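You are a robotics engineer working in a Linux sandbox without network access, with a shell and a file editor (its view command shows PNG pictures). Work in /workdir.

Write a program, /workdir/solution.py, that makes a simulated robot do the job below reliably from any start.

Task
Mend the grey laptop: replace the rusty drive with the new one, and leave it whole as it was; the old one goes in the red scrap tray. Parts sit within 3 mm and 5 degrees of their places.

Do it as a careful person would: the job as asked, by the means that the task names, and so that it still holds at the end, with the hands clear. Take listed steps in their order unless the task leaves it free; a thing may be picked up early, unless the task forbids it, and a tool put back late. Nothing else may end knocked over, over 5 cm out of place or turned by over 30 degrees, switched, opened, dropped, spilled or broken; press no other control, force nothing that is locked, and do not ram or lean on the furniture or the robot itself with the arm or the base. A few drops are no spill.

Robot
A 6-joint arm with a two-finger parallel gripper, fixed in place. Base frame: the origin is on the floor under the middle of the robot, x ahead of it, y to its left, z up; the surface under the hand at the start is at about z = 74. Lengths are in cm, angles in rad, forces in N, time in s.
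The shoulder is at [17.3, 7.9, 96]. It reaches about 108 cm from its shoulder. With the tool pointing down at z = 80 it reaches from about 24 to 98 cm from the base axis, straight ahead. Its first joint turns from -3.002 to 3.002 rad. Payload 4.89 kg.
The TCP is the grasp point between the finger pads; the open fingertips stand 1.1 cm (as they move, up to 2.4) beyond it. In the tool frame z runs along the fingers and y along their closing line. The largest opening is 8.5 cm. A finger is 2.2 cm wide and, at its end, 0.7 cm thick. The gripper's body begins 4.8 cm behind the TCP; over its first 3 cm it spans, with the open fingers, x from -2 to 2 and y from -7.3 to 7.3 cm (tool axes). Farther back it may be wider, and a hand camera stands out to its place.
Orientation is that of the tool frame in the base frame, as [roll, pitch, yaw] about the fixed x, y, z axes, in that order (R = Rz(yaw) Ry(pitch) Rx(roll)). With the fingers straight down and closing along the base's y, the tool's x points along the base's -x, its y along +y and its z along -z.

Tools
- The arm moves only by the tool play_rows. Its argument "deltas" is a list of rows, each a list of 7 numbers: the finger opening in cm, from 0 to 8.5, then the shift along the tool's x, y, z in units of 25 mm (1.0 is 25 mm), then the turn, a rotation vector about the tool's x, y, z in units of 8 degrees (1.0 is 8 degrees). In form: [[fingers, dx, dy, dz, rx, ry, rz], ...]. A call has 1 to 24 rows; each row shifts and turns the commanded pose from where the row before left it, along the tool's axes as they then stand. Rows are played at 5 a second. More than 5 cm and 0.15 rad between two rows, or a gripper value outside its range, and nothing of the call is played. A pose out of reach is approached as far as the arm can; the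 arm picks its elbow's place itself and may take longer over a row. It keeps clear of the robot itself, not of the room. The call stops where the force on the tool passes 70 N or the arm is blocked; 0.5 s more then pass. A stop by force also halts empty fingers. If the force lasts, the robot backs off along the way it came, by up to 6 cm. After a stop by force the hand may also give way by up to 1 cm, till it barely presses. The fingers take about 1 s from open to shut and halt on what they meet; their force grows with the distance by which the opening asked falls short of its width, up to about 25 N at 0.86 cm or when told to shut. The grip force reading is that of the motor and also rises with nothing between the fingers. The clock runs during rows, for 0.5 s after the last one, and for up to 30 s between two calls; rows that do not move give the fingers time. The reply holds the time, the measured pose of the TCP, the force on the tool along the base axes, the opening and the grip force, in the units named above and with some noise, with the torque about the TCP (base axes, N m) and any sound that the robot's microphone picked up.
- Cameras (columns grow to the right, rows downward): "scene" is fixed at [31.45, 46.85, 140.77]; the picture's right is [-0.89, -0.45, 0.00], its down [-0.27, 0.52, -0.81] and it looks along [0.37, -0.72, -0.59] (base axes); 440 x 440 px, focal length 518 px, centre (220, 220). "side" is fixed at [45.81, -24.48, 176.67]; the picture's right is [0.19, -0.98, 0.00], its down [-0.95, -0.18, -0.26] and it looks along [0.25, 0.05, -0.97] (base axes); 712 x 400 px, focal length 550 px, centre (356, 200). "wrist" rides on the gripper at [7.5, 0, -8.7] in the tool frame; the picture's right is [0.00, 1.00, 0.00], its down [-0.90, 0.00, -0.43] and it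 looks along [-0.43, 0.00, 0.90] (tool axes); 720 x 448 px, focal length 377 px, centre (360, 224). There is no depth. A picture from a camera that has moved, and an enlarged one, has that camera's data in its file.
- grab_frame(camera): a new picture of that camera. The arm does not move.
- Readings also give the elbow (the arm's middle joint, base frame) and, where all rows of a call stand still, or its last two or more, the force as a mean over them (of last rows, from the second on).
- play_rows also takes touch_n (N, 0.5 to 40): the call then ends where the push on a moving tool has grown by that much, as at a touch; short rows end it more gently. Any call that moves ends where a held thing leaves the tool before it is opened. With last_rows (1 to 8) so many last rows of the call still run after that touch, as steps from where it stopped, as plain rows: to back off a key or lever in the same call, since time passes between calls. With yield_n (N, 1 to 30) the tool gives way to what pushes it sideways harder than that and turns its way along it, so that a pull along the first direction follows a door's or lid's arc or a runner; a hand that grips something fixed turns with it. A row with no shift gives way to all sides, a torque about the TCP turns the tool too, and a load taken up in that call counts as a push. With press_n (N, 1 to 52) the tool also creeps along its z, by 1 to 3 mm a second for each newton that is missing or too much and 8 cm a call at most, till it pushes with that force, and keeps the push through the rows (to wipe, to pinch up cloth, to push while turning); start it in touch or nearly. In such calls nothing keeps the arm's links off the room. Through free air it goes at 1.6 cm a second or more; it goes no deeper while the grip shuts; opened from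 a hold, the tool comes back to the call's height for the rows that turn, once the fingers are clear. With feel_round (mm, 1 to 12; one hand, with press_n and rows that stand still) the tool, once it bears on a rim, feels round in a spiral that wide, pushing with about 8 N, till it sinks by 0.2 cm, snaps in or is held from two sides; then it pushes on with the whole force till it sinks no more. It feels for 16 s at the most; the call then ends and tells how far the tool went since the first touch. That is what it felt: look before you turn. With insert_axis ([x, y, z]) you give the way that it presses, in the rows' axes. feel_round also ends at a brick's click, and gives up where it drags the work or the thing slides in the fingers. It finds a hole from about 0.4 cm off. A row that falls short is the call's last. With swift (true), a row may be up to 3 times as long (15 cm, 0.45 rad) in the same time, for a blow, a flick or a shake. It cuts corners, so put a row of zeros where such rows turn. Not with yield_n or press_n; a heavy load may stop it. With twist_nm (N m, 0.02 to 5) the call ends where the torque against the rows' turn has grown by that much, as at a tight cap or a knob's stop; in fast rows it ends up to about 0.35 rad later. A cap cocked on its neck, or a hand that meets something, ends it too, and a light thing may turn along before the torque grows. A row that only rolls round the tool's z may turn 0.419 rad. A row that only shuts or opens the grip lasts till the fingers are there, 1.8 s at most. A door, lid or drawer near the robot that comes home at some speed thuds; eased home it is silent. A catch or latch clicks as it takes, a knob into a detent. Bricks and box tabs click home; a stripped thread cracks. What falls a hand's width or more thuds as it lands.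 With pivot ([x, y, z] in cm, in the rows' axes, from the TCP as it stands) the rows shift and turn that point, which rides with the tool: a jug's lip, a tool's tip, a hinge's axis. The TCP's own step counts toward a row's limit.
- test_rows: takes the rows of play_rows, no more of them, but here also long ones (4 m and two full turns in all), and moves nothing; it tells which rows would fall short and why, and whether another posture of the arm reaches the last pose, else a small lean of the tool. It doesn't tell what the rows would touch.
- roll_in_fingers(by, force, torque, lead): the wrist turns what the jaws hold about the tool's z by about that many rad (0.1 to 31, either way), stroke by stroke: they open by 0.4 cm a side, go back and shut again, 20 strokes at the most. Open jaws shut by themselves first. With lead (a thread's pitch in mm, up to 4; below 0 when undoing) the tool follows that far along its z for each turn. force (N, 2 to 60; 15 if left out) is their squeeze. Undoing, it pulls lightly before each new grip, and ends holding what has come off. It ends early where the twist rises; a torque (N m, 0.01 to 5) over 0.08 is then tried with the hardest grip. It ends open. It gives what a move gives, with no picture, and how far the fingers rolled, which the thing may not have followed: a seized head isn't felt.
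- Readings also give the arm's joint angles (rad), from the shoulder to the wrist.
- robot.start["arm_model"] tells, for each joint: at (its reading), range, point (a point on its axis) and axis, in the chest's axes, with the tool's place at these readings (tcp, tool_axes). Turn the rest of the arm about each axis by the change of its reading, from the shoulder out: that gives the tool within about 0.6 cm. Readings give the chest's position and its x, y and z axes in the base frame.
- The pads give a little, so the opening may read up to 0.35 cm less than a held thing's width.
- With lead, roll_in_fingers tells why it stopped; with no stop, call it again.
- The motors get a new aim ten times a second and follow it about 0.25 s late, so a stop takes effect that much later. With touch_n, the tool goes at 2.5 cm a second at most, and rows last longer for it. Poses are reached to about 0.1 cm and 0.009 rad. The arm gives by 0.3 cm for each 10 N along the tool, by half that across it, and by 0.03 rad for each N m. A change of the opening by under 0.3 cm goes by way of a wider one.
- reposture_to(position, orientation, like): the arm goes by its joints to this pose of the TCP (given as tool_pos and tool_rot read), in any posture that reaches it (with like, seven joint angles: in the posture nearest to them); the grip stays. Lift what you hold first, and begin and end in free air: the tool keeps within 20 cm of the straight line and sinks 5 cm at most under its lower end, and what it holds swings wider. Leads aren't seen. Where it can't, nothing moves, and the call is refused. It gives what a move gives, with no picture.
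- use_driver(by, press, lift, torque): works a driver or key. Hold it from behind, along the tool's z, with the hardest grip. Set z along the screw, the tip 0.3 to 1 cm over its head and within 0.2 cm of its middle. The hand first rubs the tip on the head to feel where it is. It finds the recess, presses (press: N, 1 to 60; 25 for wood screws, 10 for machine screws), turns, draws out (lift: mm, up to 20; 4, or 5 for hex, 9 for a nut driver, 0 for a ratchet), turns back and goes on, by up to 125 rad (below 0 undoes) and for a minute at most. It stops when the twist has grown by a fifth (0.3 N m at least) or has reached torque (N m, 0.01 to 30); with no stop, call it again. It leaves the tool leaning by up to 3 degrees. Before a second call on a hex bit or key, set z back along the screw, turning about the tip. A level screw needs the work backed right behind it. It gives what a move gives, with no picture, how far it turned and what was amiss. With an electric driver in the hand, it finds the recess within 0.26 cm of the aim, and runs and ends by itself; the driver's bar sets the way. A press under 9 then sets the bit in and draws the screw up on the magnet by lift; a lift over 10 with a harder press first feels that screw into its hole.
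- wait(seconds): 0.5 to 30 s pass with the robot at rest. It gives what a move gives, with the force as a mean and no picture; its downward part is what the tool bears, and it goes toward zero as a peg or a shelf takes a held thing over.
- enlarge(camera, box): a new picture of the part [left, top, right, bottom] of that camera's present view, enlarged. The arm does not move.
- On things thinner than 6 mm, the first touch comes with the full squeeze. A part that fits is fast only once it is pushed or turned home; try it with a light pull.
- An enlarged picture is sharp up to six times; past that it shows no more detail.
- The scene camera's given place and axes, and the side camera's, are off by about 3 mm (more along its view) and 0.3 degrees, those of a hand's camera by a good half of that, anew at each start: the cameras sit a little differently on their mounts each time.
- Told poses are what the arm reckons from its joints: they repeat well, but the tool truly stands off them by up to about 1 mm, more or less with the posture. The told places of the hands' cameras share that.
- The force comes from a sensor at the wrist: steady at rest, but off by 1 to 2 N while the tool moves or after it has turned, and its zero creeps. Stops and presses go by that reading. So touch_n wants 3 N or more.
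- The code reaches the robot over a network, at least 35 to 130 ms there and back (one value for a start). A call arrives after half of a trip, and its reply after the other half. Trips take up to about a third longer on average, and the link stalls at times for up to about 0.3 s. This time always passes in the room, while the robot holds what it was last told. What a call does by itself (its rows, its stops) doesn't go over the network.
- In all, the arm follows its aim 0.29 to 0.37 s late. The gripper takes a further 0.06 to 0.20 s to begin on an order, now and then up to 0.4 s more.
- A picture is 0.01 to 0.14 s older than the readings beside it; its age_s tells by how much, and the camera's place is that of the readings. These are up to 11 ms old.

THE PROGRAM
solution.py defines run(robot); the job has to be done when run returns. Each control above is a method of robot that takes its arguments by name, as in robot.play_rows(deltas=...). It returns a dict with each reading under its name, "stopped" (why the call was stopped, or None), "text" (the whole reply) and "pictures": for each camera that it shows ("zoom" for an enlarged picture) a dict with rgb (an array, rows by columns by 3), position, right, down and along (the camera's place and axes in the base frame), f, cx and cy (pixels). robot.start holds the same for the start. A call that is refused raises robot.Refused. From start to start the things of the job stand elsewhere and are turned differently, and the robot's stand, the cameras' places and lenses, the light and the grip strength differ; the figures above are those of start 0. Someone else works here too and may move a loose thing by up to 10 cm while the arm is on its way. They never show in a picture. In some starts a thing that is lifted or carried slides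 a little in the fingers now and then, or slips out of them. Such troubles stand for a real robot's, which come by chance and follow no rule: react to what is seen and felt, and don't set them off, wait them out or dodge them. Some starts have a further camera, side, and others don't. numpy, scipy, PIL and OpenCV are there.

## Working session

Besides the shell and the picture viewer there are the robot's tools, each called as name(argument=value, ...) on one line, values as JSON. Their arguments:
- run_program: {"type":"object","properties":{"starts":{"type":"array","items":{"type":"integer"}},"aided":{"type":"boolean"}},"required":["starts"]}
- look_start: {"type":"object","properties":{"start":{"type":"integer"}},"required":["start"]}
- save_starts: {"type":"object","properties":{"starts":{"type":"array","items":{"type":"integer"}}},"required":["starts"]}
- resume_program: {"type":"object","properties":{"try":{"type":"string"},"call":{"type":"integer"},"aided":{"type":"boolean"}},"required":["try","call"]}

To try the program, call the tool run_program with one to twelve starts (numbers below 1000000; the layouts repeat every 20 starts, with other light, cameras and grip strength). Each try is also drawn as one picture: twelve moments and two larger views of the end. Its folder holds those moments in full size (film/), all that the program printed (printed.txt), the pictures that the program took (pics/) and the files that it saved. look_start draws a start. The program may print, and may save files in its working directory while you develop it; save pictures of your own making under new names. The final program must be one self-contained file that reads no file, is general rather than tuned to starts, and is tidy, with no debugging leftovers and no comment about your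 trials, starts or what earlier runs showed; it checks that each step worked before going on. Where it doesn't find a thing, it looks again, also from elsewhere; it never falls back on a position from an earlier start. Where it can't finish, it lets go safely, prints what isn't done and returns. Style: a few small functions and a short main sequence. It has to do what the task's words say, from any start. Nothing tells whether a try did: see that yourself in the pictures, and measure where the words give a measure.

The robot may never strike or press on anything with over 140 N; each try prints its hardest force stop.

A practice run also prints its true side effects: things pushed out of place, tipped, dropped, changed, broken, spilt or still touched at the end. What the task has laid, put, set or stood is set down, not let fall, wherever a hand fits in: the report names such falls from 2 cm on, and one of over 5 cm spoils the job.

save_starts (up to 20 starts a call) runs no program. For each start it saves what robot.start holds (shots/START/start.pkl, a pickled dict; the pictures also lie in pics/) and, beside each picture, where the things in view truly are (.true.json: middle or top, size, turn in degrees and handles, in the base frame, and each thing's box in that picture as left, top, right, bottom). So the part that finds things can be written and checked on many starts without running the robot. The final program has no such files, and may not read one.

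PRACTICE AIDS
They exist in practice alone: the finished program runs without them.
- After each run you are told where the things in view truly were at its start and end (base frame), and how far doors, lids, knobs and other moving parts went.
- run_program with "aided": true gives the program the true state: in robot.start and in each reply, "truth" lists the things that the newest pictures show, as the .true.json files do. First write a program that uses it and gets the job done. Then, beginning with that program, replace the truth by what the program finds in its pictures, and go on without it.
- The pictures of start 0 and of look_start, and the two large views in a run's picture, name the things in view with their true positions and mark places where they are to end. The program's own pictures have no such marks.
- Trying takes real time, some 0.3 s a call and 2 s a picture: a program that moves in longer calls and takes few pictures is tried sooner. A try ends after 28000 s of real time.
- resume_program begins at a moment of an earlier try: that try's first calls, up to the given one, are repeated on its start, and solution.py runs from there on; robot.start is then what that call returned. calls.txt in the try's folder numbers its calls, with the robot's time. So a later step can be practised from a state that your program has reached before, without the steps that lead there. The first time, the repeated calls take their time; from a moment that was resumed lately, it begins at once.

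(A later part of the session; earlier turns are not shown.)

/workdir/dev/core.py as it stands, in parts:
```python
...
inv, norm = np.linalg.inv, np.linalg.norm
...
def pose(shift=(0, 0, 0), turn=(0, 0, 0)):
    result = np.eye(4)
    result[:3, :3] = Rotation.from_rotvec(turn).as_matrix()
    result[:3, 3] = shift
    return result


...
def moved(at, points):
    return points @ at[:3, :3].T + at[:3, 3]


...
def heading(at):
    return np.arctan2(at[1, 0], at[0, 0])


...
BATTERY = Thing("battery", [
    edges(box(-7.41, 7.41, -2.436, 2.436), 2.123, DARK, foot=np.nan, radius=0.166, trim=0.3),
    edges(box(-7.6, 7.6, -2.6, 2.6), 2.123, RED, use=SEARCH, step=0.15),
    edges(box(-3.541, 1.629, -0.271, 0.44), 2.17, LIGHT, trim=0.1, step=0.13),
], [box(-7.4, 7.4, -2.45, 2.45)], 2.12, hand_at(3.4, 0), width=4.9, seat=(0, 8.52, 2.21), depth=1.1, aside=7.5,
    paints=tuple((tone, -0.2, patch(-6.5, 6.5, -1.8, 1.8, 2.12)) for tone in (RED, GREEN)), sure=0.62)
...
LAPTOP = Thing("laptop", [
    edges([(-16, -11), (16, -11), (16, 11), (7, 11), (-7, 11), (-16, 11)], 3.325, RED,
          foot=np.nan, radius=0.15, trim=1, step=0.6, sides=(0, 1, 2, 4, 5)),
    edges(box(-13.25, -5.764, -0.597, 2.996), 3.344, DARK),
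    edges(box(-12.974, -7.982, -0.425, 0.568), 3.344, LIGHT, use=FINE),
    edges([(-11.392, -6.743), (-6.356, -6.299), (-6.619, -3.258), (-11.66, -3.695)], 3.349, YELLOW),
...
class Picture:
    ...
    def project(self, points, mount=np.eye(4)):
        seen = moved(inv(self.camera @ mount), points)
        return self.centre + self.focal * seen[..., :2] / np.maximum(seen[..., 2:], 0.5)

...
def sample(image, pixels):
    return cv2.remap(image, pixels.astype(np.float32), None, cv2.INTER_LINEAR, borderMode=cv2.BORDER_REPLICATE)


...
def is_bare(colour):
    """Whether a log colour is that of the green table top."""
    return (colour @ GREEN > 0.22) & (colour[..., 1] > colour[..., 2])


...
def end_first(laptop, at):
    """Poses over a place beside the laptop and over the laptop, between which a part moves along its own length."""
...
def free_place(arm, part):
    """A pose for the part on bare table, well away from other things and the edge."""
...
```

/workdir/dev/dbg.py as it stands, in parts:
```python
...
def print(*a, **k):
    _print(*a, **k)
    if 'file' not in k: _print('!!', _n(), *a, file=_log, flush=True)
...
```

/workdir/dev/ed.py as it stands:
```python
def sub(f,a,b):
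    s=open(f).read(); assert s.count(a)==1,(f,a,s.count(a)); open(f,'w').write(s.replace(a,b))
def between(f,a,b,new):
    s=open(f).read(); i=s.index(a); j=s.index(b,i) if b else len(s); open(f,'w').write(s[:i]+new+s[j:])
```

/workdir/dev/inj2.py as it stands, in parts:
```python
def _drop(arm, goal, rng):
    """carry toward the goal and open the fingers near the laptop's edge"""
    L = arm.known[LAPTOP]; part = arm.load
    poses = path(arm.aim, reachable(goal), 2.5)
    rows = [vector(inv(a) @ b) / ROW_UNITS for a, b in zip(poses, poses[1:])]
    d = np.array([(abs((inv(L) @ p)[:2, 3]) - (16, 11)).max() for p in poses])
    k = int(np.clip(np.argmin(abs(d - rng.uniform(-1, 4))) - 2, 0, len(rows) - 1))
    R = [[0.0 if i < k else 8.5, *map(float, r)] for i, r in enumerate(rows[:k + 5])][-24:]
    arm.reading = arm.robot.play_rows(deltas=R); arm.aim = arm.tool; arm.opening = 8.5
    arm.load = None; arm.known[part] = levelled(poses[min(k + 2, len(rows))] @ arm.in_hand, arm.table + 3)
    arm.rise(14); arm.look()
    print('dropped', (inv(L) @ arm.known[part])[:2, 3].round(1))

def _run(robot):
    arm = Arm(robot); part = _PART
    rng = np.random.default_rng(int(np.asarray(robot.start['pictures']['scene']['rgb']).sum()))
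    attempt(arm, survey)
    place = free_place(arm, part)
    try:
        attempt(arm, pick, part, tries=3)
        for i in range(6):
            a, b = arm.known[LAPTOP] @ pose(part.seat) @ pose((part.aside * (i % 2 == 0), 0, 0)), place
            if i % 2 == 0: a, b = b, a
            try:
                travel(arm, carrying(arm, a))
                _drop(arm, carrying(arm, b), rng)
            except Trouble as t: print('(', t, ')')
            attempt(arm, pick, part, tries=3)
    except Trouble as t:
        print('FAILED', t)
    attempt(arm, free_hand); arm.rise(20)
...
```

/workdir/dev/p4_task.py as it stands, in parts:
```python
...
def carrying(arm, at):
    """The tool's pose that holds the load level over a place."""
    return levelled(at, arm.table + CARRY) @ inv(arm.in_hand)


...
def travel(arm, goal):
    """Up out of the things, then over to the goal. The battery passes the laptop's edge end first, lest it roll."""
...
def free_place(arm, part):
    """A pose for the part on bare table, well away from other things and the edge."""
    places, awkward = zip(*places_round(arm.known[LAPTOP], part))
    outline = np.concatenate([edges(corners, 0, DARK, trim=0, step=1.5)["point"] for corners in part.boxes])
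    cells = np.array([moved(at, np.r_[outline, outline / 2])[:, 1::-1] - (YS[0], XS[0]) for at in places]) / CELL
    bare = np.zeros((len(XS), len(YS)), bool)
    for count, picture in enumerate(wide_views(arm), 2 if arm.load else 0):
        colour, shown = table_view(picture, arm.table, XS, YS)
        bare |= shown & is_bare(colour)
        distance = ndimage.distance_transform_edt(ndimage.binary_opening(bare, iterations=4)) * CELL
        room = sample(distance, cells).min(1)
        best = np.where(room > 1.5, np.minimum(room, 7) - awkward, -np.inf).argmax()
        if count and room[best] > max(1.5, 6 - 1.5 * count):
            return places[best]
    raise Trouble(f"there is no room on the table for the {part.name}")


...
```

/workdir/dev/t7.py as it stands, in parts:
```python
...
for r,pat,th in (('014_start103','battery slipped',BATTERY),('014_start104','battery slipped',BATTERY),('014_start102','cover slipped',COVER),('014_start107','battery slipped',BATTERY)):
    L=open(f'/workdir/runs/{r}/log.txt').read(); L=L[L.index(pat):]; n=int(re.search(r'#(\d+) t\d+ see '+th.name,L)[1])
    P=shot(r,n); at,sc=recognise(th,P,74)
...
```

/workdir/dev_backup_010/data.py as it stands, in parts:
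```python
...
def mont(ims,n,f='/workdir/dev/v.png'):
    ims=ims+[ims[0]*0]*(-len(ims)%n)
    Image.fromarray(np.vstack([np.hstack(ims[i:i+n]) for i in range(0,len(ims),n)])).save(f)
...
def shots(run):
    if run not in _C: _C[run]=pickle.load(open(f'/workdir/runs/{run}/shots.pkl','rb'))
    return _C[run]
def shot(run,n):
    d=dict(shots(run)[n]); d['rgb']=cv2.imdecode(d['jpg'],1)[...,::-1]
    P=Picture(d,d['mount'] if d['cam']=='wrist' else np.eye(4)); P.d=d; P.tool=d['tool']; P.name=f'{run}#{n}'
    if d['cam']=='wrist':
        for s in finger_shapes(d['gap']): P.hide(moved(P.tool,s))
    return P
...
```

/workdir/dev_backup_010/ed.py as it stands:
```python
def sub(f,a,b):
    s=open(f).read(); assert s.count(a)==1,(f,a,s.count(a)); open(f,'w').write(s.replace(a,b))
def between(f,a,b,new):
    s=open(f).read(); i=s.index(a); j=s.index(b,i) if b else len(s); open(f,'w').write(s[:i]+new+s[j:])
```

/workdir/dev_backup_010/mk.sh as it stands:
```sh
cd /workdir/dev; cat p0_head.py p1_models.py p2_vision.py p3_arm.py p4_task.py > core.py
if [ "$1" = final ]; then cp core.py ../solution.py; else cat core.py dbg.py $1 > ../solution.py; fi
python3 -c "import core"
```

```bash
cd /workdir/dev; cat > t9.py <<'EOF'
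from data import *
import core,json,glob,time,types
runs={}
for d in sorted(glob.glob('/workdir/runs/01[014]_*')):
    runs[int(d.split('start')[1])%20]=d.split('/')[-1]
ims=[]
for s in sorted(runs):
    r=runs[s]; S=shots(r); ks=sorted(S)
    m=re.search(r'laptop \[\s*(\S+)\s+(\S+)\s+(\S+)\s*\] h(\S+)',[l for l in open(f'/workdir/runs/{r}/log.txt') if l.startswith('mount')][0])
    L=pose([float(v) for v in m.groups()[:3]],(0,0,np.radians(float(m[4]))))
    i=[j for j,k in enumerate(ks) if S[k]['cam']=='scene'][1]
    pics=[shot(r,ks[i]),shot(r,ks[i+1])]
    used=[]
    def wv(arm):
        for p in pics+[pics[1]]*4: used.append(1); yield p
    core.wide_views=wv
    arm=types.SimpleNamespace(known={LAPTOP:L},table=L[2,3],load=None)
    t=time.time()
    try: at=core.free_place(arm,BATTERY)
    except Trouble as e: print(r,e); continue
    print(r,len(used),(inv(L)@at)[:2,3].round(1),round(np.degrees(heading(inv(L)@at))),'%.1fs'%(time.time()-t))
    P=pics[0]
    xs=np.arange(-48,48,0.3); ys=np.arange(30,-45,-0.3)
    g=np.stack([*np.meshgrid(xs,ys),np.zeros((len(ys),len(xs)))],-1)
    w=moved(L,g); im=0
    for P in pics[::-1]:
        px=P.project(w); c=sample(P.rgb,px); ok=(sample(P.clear,px)>0)
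        if np.ndim(im): ok&=~is_bare(np.log(im+12))
        im=np.where(ok[...,None],c-12,im)
    im=(255*(np.clip(im,0,255)/255)**0.7).astype(np.uint8)
    for a in end_first(L,at):
        c=moved(inv(L)@a,BATTERY.corners)
        cv2.polylines(im,[np.c_[(c[:,0]+48)/0.3,(30-c[:,1])/0.3].astype(np.int32)],True,(255,255,0),1)
    cv2.putText(im,r,(5,15),0,0.45,(255,255,0),1)
    ims.append(im)
mont(ims,5)
EOF
python3 t9.py
```

```text
014_start100 4 [26.  1.] 0 0.3s
014_start101 3 [  0. -22.] -90 0.3s
014_start102 2 [-28.  -6.] 6 0.3s
014_start103 2 [ -8. -25.] -90 0.3s
014_start104 2 [29.  2.] 0 0.3s
014_start105 2 [29.  4.] 2 0.3s
014_start106 2 [-33. -17.] -153 0.3s
014_start107 2 [  0. -24.] -90 0.3s
014_start108 4 [-10. -20.] -97 0.3s
014_start109 2 [-10. -23.] -96 0.3s
014_start110 3 [ -8. -22.] -90 0.3s
014_start111 2 [-30.  -7.] 8 0.3s
010_start32 2 [ -7. -23.] -90 0.3s
011_start53 3 [ -2. -22.] -90 0.3s
010_start34 4 [ -9. -21.] -93 0.3s
010_start35 3 [ -0. -22.] -90 0.3s
011_start56 2 [ -5. -25.] -90 0.3s
011_start37 2 [ -3. -25.] -90 0.2s
011_start58 2 [-28.  -9.] 14 0.2s
011_start39 3 [ -8. -22.] -90 0.3s
```

View /workdir/dev/v.png

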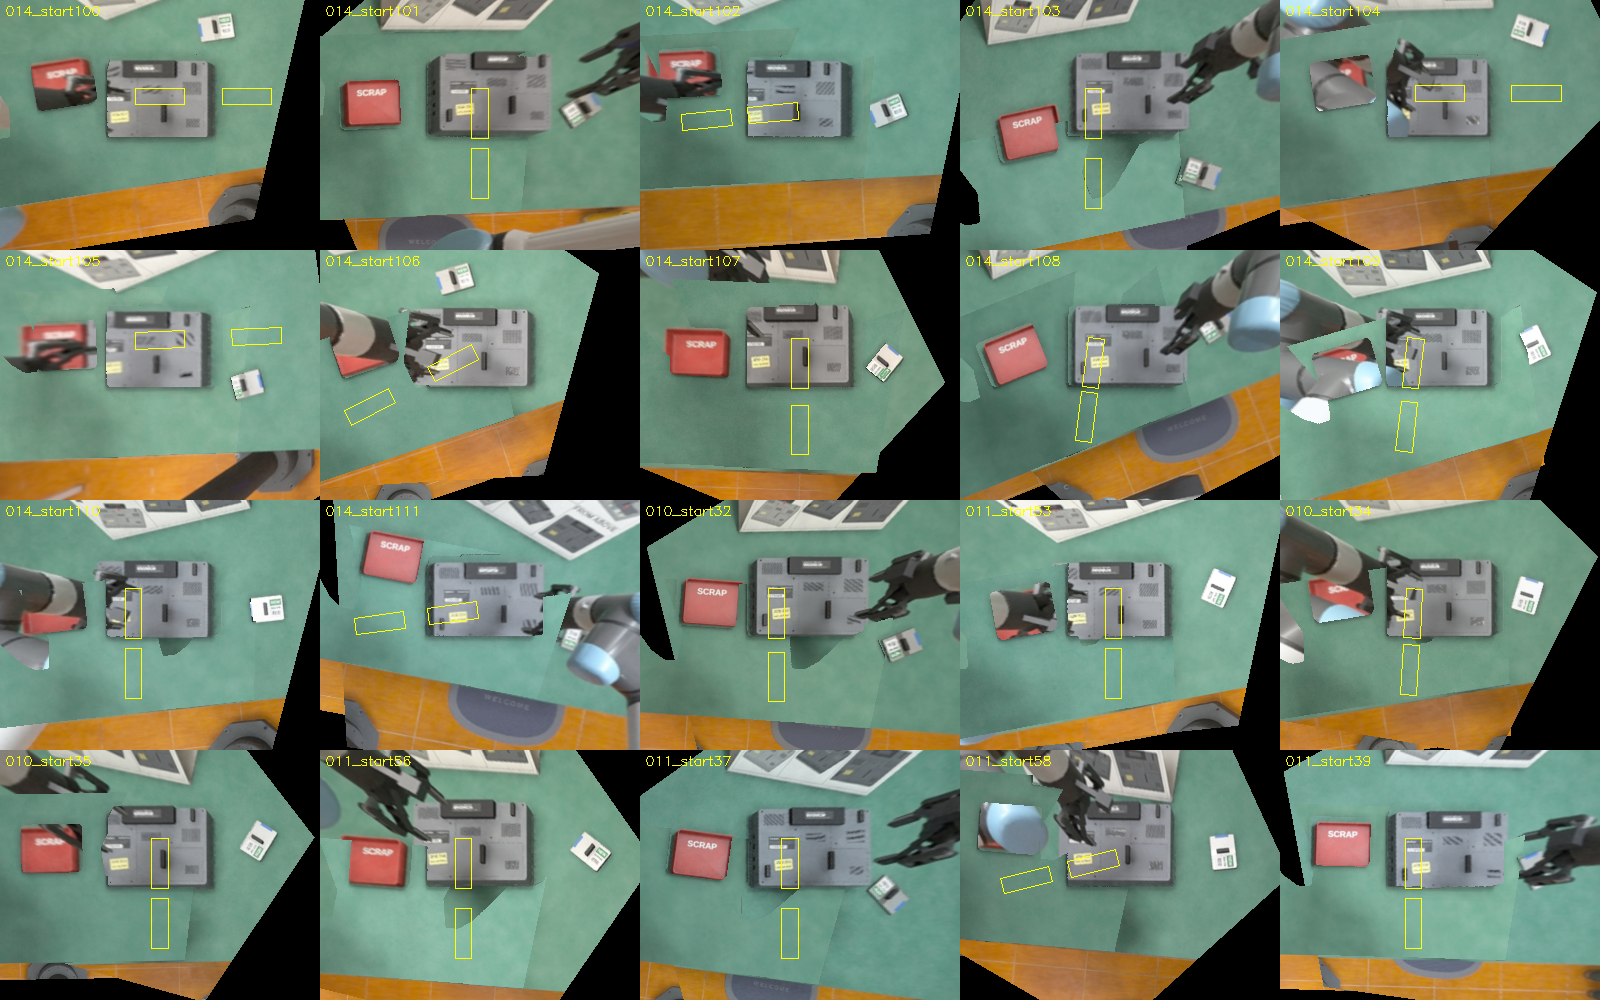

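```bash
cd /workdir/dev; python3 - <<'EOF'
from ed import *
sub('p4_task.py','if count and room[best] > max(1.5, 6 - 1.5 * count):','if count > 1 and room[best] > max(1.5, 6 - 1.5 * count):')
sub('p4_task.py','tries=6','tries=8')
between('inj2.py','        for i in range(6):','            except Trouble as t: print','''        for i in range(6):
            b, a = end_first(arm.known[LAPTOP], place)
            if i % 2 == 0: a, b = b, a
            try:
                travel(arm, carrying(arm, a))
                _drop(arm, carrying(arm, b), rng)
''')
sub('inj2.py','rng.uniform(-1, 4)','rng.uniform(-4, 6)')
EOF
bash mk.sh inj2.py
```

```text
(no output)
```

run_program(starts=[0,1,2,4,5,6,28,31,13,14,18,19], aided=true)

```text
start 0: the program crashed; ended at 0 s after 0 calls; force stops 0; side effects: none; picture: runs/018_start0/film.png
truly, at the start (base frame, cm): grey laptop middle [63.4, -21.8, 76.1], turned -99.0 degrees; new drive middle [82.0, -41.7, 74.9], turned -90.0 degrees; grey bay cover middle [60.8, -27.0, 77.6], turned -99.0 degrees; slim battery middle [71.7, -23.1, 77.3], turned -99.0 degrees; rusty drive middle [56.8, -29.7, 76.1], turned -99.0 degrees; scrap top [72.3, 6.0, 74.4], turned -90.0 degrees; small memory module middle [64.2, -22.2, 75.6], turned -99.0 degrees; small memory module middle [67.6, -22.7, 75.6], turned -99.0 degrees
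truly, at the end (base frame, cm): grey laptop middle [63.4, -21.8, 76.1], turned -99.0 degrees; new drive middle [82.0, -41.7, 74.9], turned -90.0 degrees; grey bay cover middle [60.8, -27.0, 77.6], turned -99.0 degrees; slim battery middle [71.7, -23.1, 77.3], turned -99.0 degrees; rusty drive middle [56.8, -29.7, 76.1], turned -99.0 degrees; scrap top [72.3, 6.0, 74.4], turned -90.0 degrees; small memory module middle [64.2, -22.2, 75.6], turned -99.0 degrees; small memory module middle [67.6, -22.7, 75.6], turned -99.0 degrees
Traceback (most recent call last):
  File "solution.py", line 876, in <module>
    _wrap('nudge_clear', after=lambda r, a, *b: r and _P('  ', _n(), 'DRAGGED'))
    ~~~~~^^^^^^^^^^^^^^^^^^^^^^^^^^^^^^^^^^^^^^^^^^^^^^^^^^^^^^^^^^^^^^^^^^^^^^^
  File "solution.py", line 840, in _wrap
    fn = globals()[name]
         ~~~~~~~~~^^^^^^
KeyError: 'nudge_clear'

start 1: the program crashed; ended at 0 s after 0 calls; force stops 0; side effects: none; picture: runs/018_start1/film.png
truly, at the start (base frame, cm): grey laptop middle [62.9, -22.1, 76.1], turned -93.0 degrees; new drive middle [58.2, -51.1, 74.9], turned 121.0 degrees; grey bay cover middle [60.8, -27.6, 77.6], turned -93.0 degrees; slim battery middle [71.3, -22.5, 77.3], turned -93.0 degrees; rusty drive middle [57.1, -30.7, 76.1], turned -93.0 degrees; scrap top [62.3, 11.0, 74.4], turned -90.0 degrees; red scrap tray middle [62.3, 11.0, 75.1], turned -90.0 degrees
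truly, at the end (base frame, cm): grey laptop middle [62.9, -22.1, 76.1], turned -93.0 degrees; new drive middle [58.2, -51.1, 74.9], turned 121.0 degrees; grey bay cover middle [60.8, -27.6, 77.6], turned -93.0 degrees; slim battery middle [71.3, -22.5, 77.3], turned -93.0 degrees; rusty drive middle [57.1, -30.7, 76.1], turned -93.0 degrees; scrap top [62.3, 11.0, 74.4], turned -90.0 degrees; red scrap tray middle [62.3, 11.0, 75.1], turned -90.0 degrees
Traceback (most recent call last):
  File "solution.py", line 876, in <module>
    _wrap('nudge_clear', after=lambda r, a, *b: r and _P('  ', _n(), 'DRAGGED'))
    ~~~~~^^^^^^^^^^^^^^^^^^^^^^^^^^^^^^^^^^^^^^^^^^^^^^^^^^^^^^^^^^^^^^^^^^^^^^^
  File "solution.py", line 840, in _wrap
    fn = globals()[name]
         ~~~~~~~~~^^^^^^
KeyError: 'nudge_clear'

start 2: the program crashed; ended at 0 s after 0 calls; force stops 0; side effects: none; picture: runs/018_start2/film.png
truly, at the start (base frame, cm): grey laptop middle [63.1, -16.0, 76.1], turned -93.0 degrees; new drive middle [58.6, -42.9, 74.9], turned -71.0 degrees; grey bay cover middle [61.0, -21.4, 77.6], turned -93.0 degrees; slim battery middle [71.5, -16.5, 77.3], turned -93.0 degrees; rusty drive middle [57.3, -24.5, 76.1], turned -93.0 degrees; scrap top [72.3, 16.0, 74.4], turned -90.0 degrees
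truly, at the end (base frame, cm): grey laptop middle [63.1, -16.0, 76.1], turned -93.0 degrees; new drive middle [58.6, -42.9, 74.9], turned -71.0 degrees; grey bay cover middle [61.0, -21.4, 77.6], turned -93.0 degrees; slim battery middle [71.5, -16.5, 77.3], turned -93.0 degrees; rusty drive middle [57.3, -24.5, 76.1], turned -93.0 degrees; scrap top [72.3, 16.0, 74.4], turned -90.0 degrees
Traceback (most recent call last):
  File "solution.py", line 876, in <module>
    _wrap('nudge_clear', after=lambda r, a, *b: r and _P('  ', _n(), 'DRAGGED'))
    ~~~~~^^^^^^^^^^^^^^^^^^^^^^^^^^^^^^^^^^^^^^^^^^^^^^^^^^^^^^^^^^^^^^^^^^^^^^^
  File "solution.py", line 840, in _wrap
    fn = globals()[name]
         ~~~~~~~~~^^^^^^
KeyError: 'nudge_clear'

start 4: the program crashed; ended at 0 s after 0 calls; force stops 0; side effects: none; picture: runs/018_start4/film.png
truly, at the start (base frame, cm): grey laptop middle [58.4, -22.3, 76.1], turned -99.0 degrees; new drive middle [74.8, -53.2, 74.9], turned 62.0 degrees; grey bay cover middle [55.8, -27.5, 77.6], turned -99.0 degrees; slim battery middle [66.7, -23.6, 77.3], turned -99.0 degrees; rusty drive middle [51.8, -30.2, 76.1], turned -99.0 degrees; scrap top [67.3, 6.0, 74.4], turned -90.0 degrees; small memory module middle [62.6, -23.2, 75.6], turned -99.0 degrees
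truly, at the end (base frame, cm): grey laptop middle [58.4, -22.3, 76.1], turned -99.0 degrees; new drive middle [74.8, -53.2, 74.9], turned 62.0 degrees; grey bay cover middle [55.8, -27.5, 77.6], turned -99.0 degrees; slim battery middle [66.7, -23.6, 77.3], turned -99.0 degrees; rusty drive middle [51.8, -30.2, 76.1], turned -99.0 degrees; scrap top [67.3, 6.0, 74.4], turned -90.0 degrees; small memory module middle [62.6, -23.2, 75.6], turned -99.0 degrees
Traceback (most recent call last):
  File "solution.py", line 876, in <module>
    _wrap('nudge_clear', after=lambda r, a, *b: r and _P('  ', _n(), 'DRAGGED'))
    ~~~~~^^^^^^^^^^^^^^^^^^^^^^^^^^^^^^^^^^^^^^^^^^^^^^^^^^^^^^^^^^^^^^^^^^^^^^^
  File "solution.py", line 840, in _wrap
    fn = globals()[name]
         ~~~~~~~~~^^^^^^
KeyError: 'nudge_clear'

start 5: the program crashed; ended at 0 s after 0 calls; force stops 0; side effects: none; picture: runs/018_start5/film.png
truly, at the start (base frame, cm): grey laptop middle [65.5, -12.0, 76.1], turned -92.0 degrees; new drive middle [53.9, -38.1, 74.9], turned 102.0 degrees; grey bay cover middle [63.4, -17.5, 77.6], turned -92.0 degrees; slim battery middle [73.9, -12.4, 77.3], turned -92.0 degrees; rusty drive middle [59.8, -20.6, 76.1], turned -92.0 degrees; scrap top [67.3, 16.0, 74.4], turned -90.0 degrees; small memory module middle [69.7, -12.5, 75.6], turned -92.0 degrees
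truly, at the end (base frame, cm): grey laptop middle [65.5, -12.0, 76.1], turned -92.0 degrees; new drive middle [53.9, -38.1, 74.9], turned 102.0 degrees; grey bay cover middle [63.4, -17.5, 77.6], turned -92.0 degrees; slim battery middle [73.9, -12.4, 77.3], turned -92.0 degrees; rusty drive middle [59.8, -20.6, 76.1], turned -92.0 degrees; scrap top [67.3, 16.0, 74.4], turned -90.0 degrees; small memory module middle [69.7, -12.5, 75.6], turned -92.0 degrees
Traceback (most recent call last):
  File "solution.py", line 876, in <module>
    _wrap('nudge_clear', after=lambda r, a, *b: r and _P('  ', _n(), 'DRAGGED'))
    ~~~~~^^^^^^^^^^^^^^^^^^^^^^^^^^^^^^^^^^^^^^^^^^^^^^^^^^^^^^^^^^^^^^^^^^^^^^^
  File "solution.py", line 840, in _wrap
    fn = globals()[name]
         ~~~~~~~~~^^^^^^
KeyError: 'nudge_clear'

start 6: the program crashed; ended at 0 s after 0 calls; force stops 0; side effects: none; picture: runs/018_start6/film.png
truly, at the start (base frame, cm): grey laptop middle [66.1, -31.9, 76.1], turned -109.0 degrees; new drive middle [88.1, -31.7, 74.9], turned -92.0 degrees; grey bay cover middle [62.6, -36.5, 77.6], turned -109.0 degrees; slim battery middle [74.0, -34.6, 77.3], turned -109.0 degrees; rusty drive middle [58.2, -38.5, 76.1], turned -109.0 degrees; scrap top [77.3, 1.0, 74.4], turned -90.0 degrees; small memory module middle [70.0, -33.5, 75.6], turned -109.0 degrees
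truly, at the end (base frame, cm): grey laptop middle [66.1, -31.9, 76.1], turned -109.0 degrees; new drive middle [88.1, -31.7, 74.9], turned -92.0 degrees; grey bay cover middle [62.6, -36.5, 77.6], turned -109.0 degrees; slim battery middle [74.0, -34.6, 77.3], turned -109.0 degrees; rusty drive middle [58.2, -38.5, 76.1], turned -109.0 degrees; scrap top [77.3, 1.0, 74.4], turned -90.0 degrees; small memory module middle [70.0, -33.5, 75.6], turned -109.0 degrees
Traceback (most recent call last):
  File "solution.py", line 876, in <module>
    _wrap('nudge_clear', after=lambda r, a, *b: r and _P('  ', _n(), 'DRAGGED'))
    ~~~~~^^^^^^^^^^^^^^^^^^^^^^^^^^^^^^^^^^^^^^^^^^^^^^^^^^^^^^^^^^^^^^^^^^^^^^^
  File "solution.py", line 840, in _wrap
    fn = globals()[name]
         ~~~~~~~~~^^^^^^
KeyError: 'nudge_clear'

start 28: the program crashed; ended at 0 s after 0 calls; force stops 0; side effects: none; picture: runs/018_start28/film.png
truly, at the start (base frame, cm): grey laptop middle [57.3, -19.6, 76.1], turned -112.0 degrees; new drive middle [54.0, -46.9, 74.9], turned 101.0 degrees; grey bay cover middle [53.5, -24.0, 77.6], turned -112.0 degrees; slim battery middle [65.1, -22.8, 77.3], turned -112.0 degrees; rusty drive middle [49.0, -25.8, 76.1], turned -112.0 degrees; scrap top [67.3, 11.0, 74.4], turned -90.0 degrees; red scrap tray middle [67.3, 11.0, 75.1], turned -90.0 degrees
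truly, at the end (base frame, cm): grey laptop middle [57.3, -19.6, 76.1], turned -112.0 degrees; new drive middle [54.0, -46.9, 74.9], turned 101.0 degrees; grey bay cover middle [53.5, -24.0, 77.6], turned -112.0 degrees; slim battery middle [65.1, -22.8, 77.3], turned -112.0 degrees; rusty drive middle [49.0, -25.8, 76.1], turned -112.0 degrees; scrap top [67.3, 11.0, 74.4], turned -90.0 degrees; red scrap tray middle [67.3, 11.0, 75.1], turned -90.0 degrees
Traceback (most recent call last):
  File "solution.py", line 876, in <module>
    _wrap('nudge_clear', after=lambda r, a, *b: r and _P('  ', _n(), 'DRAGGED'))
    ~~~~~^^^^^^^^^^^^^^^^^^^^^^^^^^^^^^^^^^^^^^^^^^^^^^^^^^^^^^^^^^^^^^^^^^^^^^^
  File "solution.py", line 840, in _wrap
    fn = globals()[name]
         ~~~~~~~~~^^^^^^
KeyError: 'nudge_clear'

start 31: the program crashed; ended at 0 s after 0 calls; force stops 0; side effects: none; picture: runs/018_start31/film.png
truly, at the start (base frame, cm): grey laptop middle [70.0, -12.7, 76.1], turned -79.0 degrees; new drive middle [63.6, -43.6, 74.9], turned 81.0 degrees; grey bay cover middle [69.2, -18.4, 77.6], turned -79.0 degrees; slim battery middle [78.2, -11.1, 77.3], turned -79.0 degrees; rusty drive middle [66.4, -22.3, 76.1], turned -79.0 degrees; scrap top [77.3, 16.0, 74.4], turned -90.0 degrees; small memory module middle [74.2, -12.1, 75.6], turned -79.0 degrees
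truly, at the end (base frame, cm): grey laptop middle [70.0, -12.7, 76.1], turned -79.0 degrees; new drive middle [63.6, -43.6, 74.9], turned 81.0 degrees; grey bay cover middle [69.2, -18.4, 77.6], turned -79.0 degrees; slim battery middle [78.2, -11.1, 77.3], turned -79.0 degrees; rusty drive middle [66.4, -22.3, 76.1], turned -79.0 degrees; scrap top [77.3, 16.0, 74.4], turned -90.0 degrees; small memory module middle [74.2, -12.1, 75.6], turned -79.0 degrees
Traceback (most recent call last):
  File "solution.py", line 876, in <module>
    _wrap('nudge_clear', after=lambda r, a, *b: r and _P('  ', _n(), 'DRAGGED'))
    ~~~~~^^^^^^^^^^^^^^^^^^^^^^^^^^^^^^^^^^^^^^^^^^^^^^^^^^^^^^^^^^^^^^^^^^^^^^^
  File "solution.py", line 840, in _wrap
    fn = globals()[name]
         ~~~~~~~~~^^^^^^
KeyError: 'nudge_clear'

start 13: the program crashed; ended at 0 s after 0 calls; force stops 0; side effects: none; picture: runs/018_start13/film.png
truly, at the start (base frame, cm): grey laptop middle [71.2, -23.2, 76.1], turned -101.0 degrees; new drive middle [69.3, -53.7, 74.9], turned 145.0 degrees; grey bay cover middle [68.4, -28.3, 77.6], turned -101.0 degrees; slim battery middle [79.4, -24.7, 77.3], turned -101.0 degrees; rusty drive middle [64.3, -30.8, 76.1], turned -101.0 degrees; scrap top [72.3, 6.0, 74.4], turned -90.0 degrees; small memory module middle [75.3, -24.2, 75.6], turned -101.0 degrees; red scrap tray middle [72.3, 6.0, 75.1], turned -90.0 degrees
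truly, at the end (base frame, cm): grey laptop middle [71.2, -23.2, 76.1], turned -101.0 degrees; new drive middle [69.3, -53.7, 74.9], turned 145.0 degrees; grey bay cover middle [68.4, -28.3, 77.6], turned -101.0 degrees; slim battery middle [79.4, -24.7, 77.3], turned -101.0 degrees; rusty drive middle [64.3, -30.8, 76.1], turned -101.0 degrees; scrap top [72.3, 6.0, 74.4], turned -90.0 degrees; small memory module middle [75.3, -24.2, 75.6], turned -101.0 degrees; red scrap tray middle [72.3, 6.0, 75.1], turned -90.0 degrees
Traceback (most recent call last):
  File "solution.py", line 876, in <module>
    _wrap('nudge_clear', after=lambda r, a, *b: r and _P('  ', _n(), 'DRAGGED'))
    ~~~~~^^^^^^^^^^^^^^^^^^^^^^^^^^^^^^^^^^^^^^^^^^^^^^^^^^^^^^^^^^^^^^^^^^^^^^^
  File "solution.py", line 840, in _wrap
    fn = globals()[name]
         ~~~~~~~~~^^^^^^
KeyError: 'nudge_clear'

start 14: the program crashed; ended at 0 s after 0 calls; force stops 0; side effects: none; picture: runs/018_start14/film.png
truly, at the start (base frame, cm): grey laptop middle [72.1, -18.1, 76.1], turned -99.0 degrees; new drive middle [69.6, -43.6, 74.9], turned 154.0 degrees; grey bay cover middle [69.4, -23.3, 77.6], turned -99.0 degrees; slim battery middle [80.4, -19.4, 77.3], turned -99.0 degrees; rusty drive middle [65.4, -26.0, 76.1], turned -99.0 degrees; scrap top [77.3, 11.0, 74.4], turned -90.0 degrees; red scrap tray middle [77.3, 11.0, 75.1], turned -90.0 degrees
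truly, at the end (base frame, cm): grey laptop middle [72.1, -18.1, 76.1], turned -99.0 degrees; new drive middle [69.6, -43.6, 74.9], turned 154.0 degrees; grey bay cover middle [69.4, -23.3, 77.6], turned -99.0 degrees; slim battery middle [80.4, -19.4, 77.3], turned -99.0 degrees; rusty drive middle [65.4, -26.0, 76.1], turned -99.0 degrees; scrap top [77.3, 11.0, 74.4], turned -90.0 degrees; red scrap tray middle [77.3, 11.0, 75.1], turned -90.0 degrees
Traceback (most recent call last):
  File "solution.py", line 876, in <module>
    _wrap('nudge_clear', after=lambda r, a, *b: r and _P('  ', _n(), 'DRAGGED'))
    ~~~~~^^^^^^^^^^^^^^^^^^^^^^^^^^^^^^^^^^^^^^^^^^^^^^^^^^^^^^^^^^^^^^^^^^^^^^^
  File "solution.py", line 840, in _wrap
    fn = globals()[name]
         ~~~~~~~~~^^^^^^
KeyError: 'nudge_clear'

start 18: the program crashed; ended at 0 s after 0 calls; force stops 0; side effects: none; picture: runs/018_start18/film.png
truly, at the start (base frame, cm): grey laptop middle [64.5, -32.9, 76.1], turned -85.0 degrees; new drive middle [66.1, -63.6, 74.9], turned -169.0 degrees; grey bay cover middle [63.2, -38.5, 77.6], turned -85.0 degrees; slim battery middle [72.9, -32.2, 77.3], turned -85.0 degrees; rusty drive middle [59.9, -42.1, 76.1], turned -85.0 degrees; scrap top [67.3, 1.0, 74.4], turned -90.0 degrees; red scrap tray middle [67.3, 1.0, 75.1], turned -90.0 degrees
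truly, at the end (base frame, cm): grey laptop middle [64.5, -32.9, 76.1], turned -85.0 degrees; new drive middle [66.1, -63.6, 74.9], turned -169.0 degrees; grey bay cover middle [63.2, -38.5, 77.6], turned -85.0 degrees; slim battery middle [72.9, -32.2, 77.3], turned -85.0 degrees; rusty drive middle [59.9, -42.1, 76.1], turned -85.0 degrees; scrap top [67.3, 1.0, 74.4], turned -90.0 degrees; red scrap tray middle [67.3, 1.0, 75.1], turned -90.0 degrees
Traceback (most recent call last):
  File "solution.py", line 876, in <module>
    _wrap('nudge_clear', after=lambda r, a, *b: r and _P('  ', _n(), 'DRAGGED'))
    ~~~~~^^^^^^^^^^^^^^^^^^^^^^^^^^^^^^^^^^^^^^^^^^^^^^^^^^^^^^^^^^^^^^^^^^^^^^^
  File "solution.py", line 840, in _wrap
    fn = globals()[name]
         ~~~~~~~~~^^^^^^
KeyError: 'nudge_clear'

start 19: the program crashed; ended at 0 s after 0 calls; force stops 0; side effects: none; picture: runs/018_start19/film.png
truly, at the start (base frame, cm): grey laptop middle [71.4, -14.0, 76.1], turned -88.0 degrees; new drive middle [66.5, -42.0, 74.9], turned -155.0 degrees; grey bay cover middle [69.7, -19.5, 77.6], turned -88.0 degrees; slim battery middle [79.8, -13.7, 77.3], turned -88.0 degrees; rusty drive middle [66.3, -22.9, 76.1], turned -88.0 degrees; scrap top [72.3, 16.0, 74.4], turned -90.0 degrees
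truly, at the end (base frame, cm): grey laptop middle [71.4, -14.0, 76.1], turned -88.0 degrees; new drive middle [66.5, -42.0, 74.9], turned -155.0 degrees; grey bay cover middle [69.7, -19.5, 77.6], turned -88.0 degrees; slim battery middle [79.8, -13.7, 77.3], turned -88.0 degrees; rusty drive middle [66.3, -22.9, 76.1], turned -88.0 degrees; scrap top [72.3, 16.0, 74.4], turned -90.0 degrees
Traceback (most recent call last):
  File "solution.py", line 876, in <module>
    _wrap('nudge_clear', after=lambda r, a, *b: r and _P('  ', _n(), 'DRAGGED'))
    ~~~~~^^^^^^^^^^^^^^^^^^^^^^^^^^^^^^^^^^^^^^^^^^^^^^^^^^^^^^^^^^^^^^^^^^^^^^^
  File "solution.py", line 840, in _wrap
    fn = globals()[name]
         ~~~~~~~~~^^^^^^
KeyError: 'nudge_clear'
```

```bash
cd /workdir/dev; sed -i '/nudge_clear/d' dbg.py; sed -i 's#^python3 -c "import core"#(cd /tmp \&\& python3 -c "import runpy; runpy.run_path(\\"/workdir/solution.py\\")[\\"run\\"]" \&\& echo built)#' mk.sh; cat mk.sh; bash mk.sh inj2.py
```

```text
cd /workdir/dev; cat p0_head.py p1_models.py p2_vision.py p3_arm.py p4_task.py > core.py
if [ "$1" = final ]; then cp core.py ../solution.py; else cat core.py dbg.py $1 > ../solution.py; fi
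(cd /tmp && python3 -c "import runpy; runpy.run_path(\"/workdir/solution.py\")[\"run\"]" && echo built)
built
```

run_program(starts=[0,1,2,4,5,6,28,31,13,14,18,19], aided=true)

```text
start 0: the program ran to its end; ended at 238 s after 134 calls; force stops 0; side effects: none; picture: runs/019_start0/film.png
truly, at the start (base frame, cm): grey laptop middle [63.4, -21.8, 76.1], turned -99.0 degrees; new drive middle [82.0, -41.7, 74.9], turned -90.0 degrees; grey bay cover middle [60.8, -27.0, 77.6], turned -99.0 degrees; slim battery middle [71.7, -23.1, 77.3], turned -99.0 degrees; rusty drive middle [56.8, -29.7, 76.1], turned -99.0 degrees; scrap top [72.3, 6.0, 74.4], turned -90.0 degrees; small memory module middle [64.2, -22.2, 75.6], turned -99.0 degrees; small memory module middle [67.6, -22.7, 75.6], turned -99.0 degrees
truly, at the end (base frame, cm): grey laptop middle [63.4, -21.8, 76.1], turned -99.0 degrees; new drive middle [82.0, -41.7, 74.9], turned -90.0 degrees; grey bay cover middle [60.7, -27.0, 77.6], turned -99.0 degrees; slim battery middle [50.2, -54.2, 75.1], turned -106.0 degrees; rusty drive middle [56.8, -29.7, 76.1], turned -99.0 degrees; scrap top [72.3, 6.0, 74.4], turned -90.0 degrees; small memory module middle [64.2, -22.2, 75.6], turned -99.0 degrees; small memory module middle [67.6, -22.7, 75.6], turned -99.0 degrees
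dropped [21.5 -1. ]
dropped [16.7 -1. ]
dropped [14.3 -1. ]
dropped [19.1 -1. ]
dropped [19.1 -1. ]
dropped [16.7 -1. ]

start 1: the program ran to its end; ended at 207 s after 125 calls; force stops 0; side effects: none; picture: runs/019_start1/film.png
truly, at the start (base frame, cm): grey laptop middle [62.9, -22.1, 76.1], turned -93.0 degrees; new drive middle [58.2, -51.1, 74.9], turned 121.0 degrees; grey bay cover middle [60.8, -27.6, 77.6], turned -93.0 degrees; slim battery middle [71.3, -22.5, 77.3], turned -93.0 degrees; rusty drive middle [57.1, -30.7, 76.1], turned -93.0 degrees; scrap top [62.3, 11.0, 74.4], turned -90.0 degrees; red scrap tray middle [62.3, 11.0, 75.1], turned -90.0 degrees
truly, at the end (base frame, cm): grey laptop middle [62.9, -22.1, 76.1], turned -93.0 degrees; new drive middle [58.2, -51.1, 74.9], turned 121.0 degrees; grey bay cover middle [60.8, -27.6, 77.6], turned -93.0 degrees; slim battery middle [40.8, -20.2, 75.1], turned 177.0 degrees; rusty drive middle [57.1, -30.7, 76.1], turned -93.0 degrees; scrap top [62.3, 11.0, 74.4], turned -90.0 degrees; small memory module middle [67.1, -22.6, 75.6], turned -93.0 degrees; red scrap tray middle [62.3, 11.0, 75.1], turned -90.0 degrees
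dropped [ -7.  -15.2]
dropped [ -7.  -17.5]
dropped [ -7.  -15.2]
dropped [ -7.  -15.2]
dropped [-7.  -8.5]
dropped [ -7.  -15.3]

start 2: the program ran to its end; ended at 232 s after 130 calls; force stops 0; side effects: none; picture: runs/019_start2/film.png
truly, at the start (base frame, cm): grey laptop middle [63.1, -16.0, 76.1], turned -93.0 degrees; new drive middle [58.6, -42.9, 74.9], turned -71.0 degrees; grey bay cover middle [61.0, -21.4, 77.6], turned -93.0 degrees; slim battery middle [71.5, -16.5, 77.3], turned -93.0 degrees; rusty drive middle [57.3, -24.5, 76.1], turned -93.0 degrees; scrap top [72.3, 16.0, 74.4], turned -90.0 degrees
truly, at the end (base frame, cm): grey laptop middle [63.1, -16.0, 76.1], turned -93.0 degrees; new drive middle [58.6, -42.9, 74.9], turned -71.0 degrees; grey bay cover middle [61.0, -21.4, 77.6], turned -93.0 degrees; slim battery middle [56.7, 14.3, 75.1], turned -83.0 degrees; rusty drive middle [57.3, -24.5, 76.1], turned -93.0 degrees; scrap top [72.3, 16.0, 74.4], turned -90.0 degrees; red scrap tray middle [72.3, 16.0, 75.1], turned -90.0 degrees
dropped [-21.2  -7. ]
dropped [-16.8  -6. ]
dropped [-21.2  -7. ]
dropped [-19.   -6.5]
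dropped [-19.   -6.5]
dropped [-14.6  -5.5]

start 4: the program ran to its end; ended at 230 s after 130 calls; force stops 0; side effects: none; picture: runs/019_start4/film.png
truly, at the start (base frame, cm): grey laptop middle [58.4, -22.3, 76.1], turned -99.0 degrees; new drive middle [74.8, -53.2, 74.9], turned 62.0 degrees; grey bay cover middle [55.8, -27.5, 77.6], turned -99.0 degrees; slim battery middle [66.7, -23.6, 77.3], turned -99.0 degrees; rusty drive middle [51.8, -30.2, 76.1], turned -99.0 degrees; scrap top [67.3, 6.0, 74.4], turned -90.0 degrees; small memory module middle [62.6, -23.2, 75.6], turned -99.0 degrees
truly, at the end (base frame, cm): grey laptop middle [58.4, -22.3, 76.1], turned -99.0 degrees; new drive middle [74.8, -53.2, 74.9], turned 62.0 degrees; grey bay cover middle [55.8, -27.5, 77.6], turned -99.0 degrees; slim battery middle [55.5, 4.4, 75.1], turned -90.0 degrees; scrap top [67.3, 6.0, 74.4], turned -90.0 degrees; red scrap tray middle [67.3, 6.0, 75.1], turned -90.0 degrees; small memory module middle [62.6, -23.2, 75.6], turned -99.0 degrees
dropped [13.9  1. ]
dropped [13.8  1. ]
dropped [18.5  1. ]
dropped [12.5  1. ]
dropped [18.5  1. ]
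dropped [18.5  1. ]

start 5: the program ran to its end; ended at 286 s after 152 calls; force stops 0; side effects: none; picture: runs/019_start5/film.png
truly, at the start (base frame, cm): grey laptop middle [65.5, -12.0, 76.1], turned -92.0 degrees; new drive middle [53.9, -38.1, 74.9], turned 102.0 degrees; grey bay cover middle [63.4, -17.5, 77.6], turned -92.0 degrees; slim battery middle [73.9, -12.4, 77.3], turned -92.0 degrees; rusty drive middle [59.8, -20.6, 76.1], turned -92.0 degrees; scrap top [67.3, 16.0, 74.4], turned -90.0 degrees; small memory module middle [69.7, -12.5, 75.6], turned -92.0 degrees
truly, at the end (base frame, cm): grey laptop middle [65.5, -12.0, 76.1], turned -92.0 degrees; new drive middle [53.9, -38.1, 74.9], turned 102.0 degrees; grey bay cover middle [63.4, -17.5, 77.6], turned -92.0 degrees; slim battery middle [63.9, -46.1, 75.1], turned -92.0 degrees; rusty drive middle [59.8, -20.6, 76.1], turned -92.0 degrees; scrap top [67.3, 16.0, 74.4], turned -90.0 degrees
( the battery slipped out of the fingers )
dropped [13.8  3.5]
dropped [16.2  3.5]
dropped [20.8  3.7]
dropped [18.5  3.6]
dropped [20.8  3.7]

start 6: the program ran to its end; ended at 309 s after 158 calls; force stops 0; side effects: none; picture: runs/019_start6/film.png
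truly, at the start (base frame, cm): grey laptop middle [66.1, -31.9, 76.1], turned -109.0 degrees; new drive middle [88.1, -31.7, 74.9], turned -92.0 degrees; grey bay cover middle [62.6, -36.5, 77.6], turned -109.0 degrees; slim battery middle [74.0, -34.6, 77.3], turned -109.0 degrees; rusty drive middle [58.2, -38.5, 76.1], turned -109.0 degrees; scrap top [77.3, 1.0, 74.4], turned -90.0 degrees; small memory module middle [70.0, -33.5, 75.6], turned -109.0 degrees
truly, at the end (base frame, cm): grey laptop middle [66.1, -31.9, 76.1], turned -109.0 degrees; new drive middle [88.1, -31.7, 74.9], turned -92.0 degrees; grey bay cover middle [62.6, -36.5, 77.6], turned -109.0 degrees; slim battery middle [60.0, 0.7, 75.1], turned 101.0 degrees; rusty drive middle [58.2, -38.5, 76.1], turned -109.0 degrees; scrap top [77.3, 1.0, 74.4], turned -90.0 degrees; red scrap tray middle [77.3, 1.0, 75.1], turned -90.0 degrees; small memory module middle [70.0, -33.5, 75.6], turned -109.0 degrees
dropped [20. -2.]
dropped [17.5 -2. ]
dropped [13.8 -2. ]
dropped [16.1 -2. ]
dropped [20. -2.]
dropped [17.5 -2. ]

start 28: the program ran to its end; ended at 275 s after 146 calls; force stops 0; side effects: none; picture: runs/019_start28/film.png
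truly, at the start (base frame, cm): grey laptop middle [57.3, -19.6, 76.1], turned -112.0 degrees; new drive middle [54.0, -46.9, 74.9], turned 101.0 degrees; grey bay cover middle [53.5, -24.0, 77.6], turned -112.0 degrees; slim battery middle [65.1, -22.8, 77.3], turned -112.0 degrees; rusty drive middle [49.0, -25.8, 76.1], turned -112.0 degrees; scrap top [67.3, 11.0, 74.4], turned -90.0 degrees; red scrap tray middle [67.3, 11.0, 75.1], turned -90.0 degrees
truly, at the end (base frame, cm): grey laptop middle [57.3, -19.6, 76.1], turned -112.0 degrees; new drive middle [54.0, -46.9, 74.9], turned 101.0 degrees; grey bay cover middle [53.5, -24.0, 77.6], turned -112.0 degrees; slim battery middle [42.4, -42.8, 75.1], turned -114.0 degrees; rusty drive middle [49.0, -25.8, 76.1], turned -112.0 degrees; scrap top [67.3, 11.0, 74.4], turned -90.0 degrees; small memory module middle [61.1, -21.4, 75.6], turned -112.0 degrees
dropped [12.3 -4.5]
dropped [19.6 -4.7]
dropped [14.7 -4.5]
dropped [17.2 -4.6]
dropped [19.6 -4.7]
dropped [14.7 -4.5]

start 31: the program ran to its end; ended at 240 s after 131 calls; force stops 0; side effects: none; picture: runs/019_start31/film.png
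truly, at the start (base frame, cm): grey laptop middle [70.0, -12.7, 76.1], turned -79.0 degrees; new drive middle [63.6, -43.6, 74.9], turned 81.0 degrees; grey bay cover middle [69.2, -18.4, 77.6], turned -79.0 degrees; slim battery middle [78.2, -11.1, 77.3], turned -79.0 degrees; rusty drive middle [66.4, -22.3, 76.1], turned -79.0 degrees; scrap top [77.3, 16.0, 74.4], turned -90.0 degrees; small memory module middle [74.2, -12.1, 75.6], turned -79.0 degrees
truly, at the end (base frame, cm): grey laptop middle [70.0, -12.7, 76.1], turned -79.0 degrees; new drive middle [63.6, -43.6, 74.9], turned 81.0 degrees; grey bay cover middle [69.2, -18.4, 77.6], turned -79.0 degrees; slim battery middle [61.5, 20.3, 75.1], turned -79.0 degrees; rusty drive middle [66.4, -22.3, 76.1], turned -79.0 degrees; scrap top [77.3, 16.0, 74.4], turned -90.0 degrees; red scrap tray middle [77.3, 16.0, 75.1], turned -90.0 degrees; small memory module middle [74.2, -12.1, 75.6], turned -79.0 degrees
dropped [-17.2  -4.8]
dropped [-21.8  -5.2]
( the battery slipped out of the fingers )
dropped [-17.2  -4.8]
dropped [-12.6  -4.4]
dropped [-14.9  -4.6]

start 13: the program ran to its end; ended at 103 s after 56 calls; force stops 0; side effects: none; picture: runs/019_start13/film.png
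truly, at the start (base frame, cm): grey laptop middle [71.2, -23.2, 76.1], turned -101.0 degrees; new drive middle [69.3, -53.7, 74.9], turned 145.0 degrees; grey bay cover middle [68.4, -28.3, 77.6], turned -101.0 degrees; slim battery middle [79.4, -24.7, 77.3], turned -101.0 degrees; rusty drive middle [64.3, -30.8, 76.1], turned -101.0 degrees; scrap top [72.3, 6.0, 74.4], turned -90.0 degrees; small memory module middle [75.3, -24.2, 75.6], turned -101.0 degrees; red scrap tray middle [72.3, 6.0, 75.1], turned -90.0 degrees
truly, at the end (base frame, cm): grey laptop middle [71.2, -23.2, 76.1], turned -101.0 degrees; new drive middle [69.3, -53.7, 74.9], turned 145.0 degrees; grey bay cover middle [68.4, -28.2, 77.6], turned -101.0 degrees; slim battery middle [57.1, -44.9, 75.1], turned -114.0 degrees; rusty drive middle [64.3, -30.8, 76.1], turned -101.0 degrees; scrap top [72.3, 6.0, 74.4], turned -90.0 degrees; small memory module middle [75.3, -24.2, 75.6], turned -101.0 degrees
dropped [20.7 -8.9]
Trying again, as the fingers missed the battery.
Trying again, as the fingers missed the battery.
FAILED the fingers missed the battery

start 14: the program ran to its end; ended at 327 s after 160 calls; force stops 0; side effects: none; picture: runs/019_start14/film.png
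truly, at the start (base frame, cm): grey laptop middle [72.1, -18.1, 76.1], turned -99.0 degrees; new drive middle [69.6, -43.6, 74.9], turned 154.0 degrees; grey bay cover middle [69.4, -23.3, 77.6], turned -99.0 degrees; slim battery middle [80.4, -19.4, 77.3], turned -99.0 degrees; rusty drive middle [65.4, -26.0, 76.1], turned -99.0 degrees; scrap top [77.3, 11.0, 74.4], turned -90.0 degrees; red scrap tray middle [77.3, 11.0, 75.1], turned -90.0 degrees
truly, at the end (base frame, cm): grey laptop middle [72.1, -18.1, 76.1], turned -99.0 degrees; new drive middle [69.6, -43.6, 74.9], turned 154.0 degrees; grey bay cover middle [69.4, -23.3, 77.6], turned -99.0 degrees; slim battery middle [54.0, -38.6, 75.1], turned -116.0 degrees; rusty drive middle [65.4, -26.0, 76.1], turned -99.0 degrees; scrap top [77.3, 11.0, 74.4], turned -90.0 degrees; small memory module middle [76.2, -19.0, 75.6], turned -99.0 degrees
dropped [15.6 -8.3]
dropped [11.2 -7.1]
dropped [13.4 -7.7]
dropped [ 22.3 -10.2]
dropped [20.1 -9.5]
Trying again, as the fingers missed the battery.
Trying again, as the battery is not to be seen.
FAILED the fingers missed the battery

start 18: the program ran to its end; ended at 238 s after 137 calls; force stops 0; side effects: none; picture: runs/019_start18/film.png
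truly, at the start (base frame, cm): grey laptop middle [64.5, -32.9, 76.1], turned -85.0 degrees; new drive middle [66.1, -63.6, 74.9], turned -169.0 degrees; grey bay cover middle [63.2, -38.5, 77.6], turned -85.0 degrees; slim battery middle [72.9, -32.2, 77.3], turned -85.0 degrees; rusty drive middle [59.9, -42.1, 76.1], turned -85.0 degrees; scrap top [67.3, 1.0, 74.4], turned -90.0 degrees; red scrap tray middle [67.3, 1.0, 75.1], turned -90.0 degrees
truly, at the end (base frame, cm): grey laptop middle [64.5, -32.9, 76.1], turned -85.0 degrees; new drive middle [66.1, -63.6, 74.9], turned -169.0 degrees; grey bay cover middle [63.2, -38.5, 77.6], turned -85.0 degrees; slim battery middle [44.2, -29.6, 75.1], turned -175.0 degrees; rusty drive middle [59.9, -42.1, 76.1], turned -85.0 degrees; scrap top [67.3, 1.0, 74.4], turned -90.0 degrees; small memory module middle [68.8, -32.8, 75.6], turned -85.0 degrees; red scrap tray middle [67.3, 1.0, 75.1], turned -90.0 degrees
dropped [-19.7  -7.3]
dropped [-15.  -6.]
dropped [-17.3  -6.7]
dropped [-15.  -6.]
dropped [-15.  -6.]
dropped [-19.7  -7.3]

start 19: the program ran to its end; ended at 254 s after 151 calls; force stops 0; side effects: none; picture: runs/019_start19/film.png
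truly, at the start (base frame, cm): grey laptop middle [71.4, -14.0, 76.1], turned -88.0 degrees; new drive middle [66.5, -42.0, 74.9], turned -155.0 degrees; grey bay cover middle [69.7, -19.5, 77.6], turned -88.0 degrees; slim battery middle [79.8, -13.7, 77.3], turned -88.0 degrees; rusty drive middle [66.3, -22.9, 76.1], turned -88.0 degrees; scrap top [72.3, 16.0, 74.4], turned -90.0 degrees
truly, at the end (base frame, cm): grey laptop middle [71.4, -14.0, 76.1], turned -88.0 degrees; new drive middle [66.5, -42.0, 74.9], turned -155.0 degrees; grey bay cover middle [69.7, -19.5, 77.6], turned -88.0 degrees; slim battery middle [50.1, -7.5, 75.1], turned -178.0 degrees; rusty drive middle [66.2, -22.9, 76.1], turned -88.0 degrees; scrap top [72.3, 16.0, 74.4], turned -90.0 degrees; small memory module middle [75.6, -14.1, 75.6], turned -88.0 degrees; red scrap tray middle [72.3, 16.0, 75.1], turned -90.0 degrees
dropped [ -5.  -11.3]
Trying again, as the battery slipped out of the fingers.
dropped [-5.  -8.9]
dropped [ -5.  -11.3]
dropped [ -5.  -11.3]
Trying again, as the battery slipped out of the fingers.
dropped [ -5.  -16.1]
dropped [ -5.  -11.3]
```

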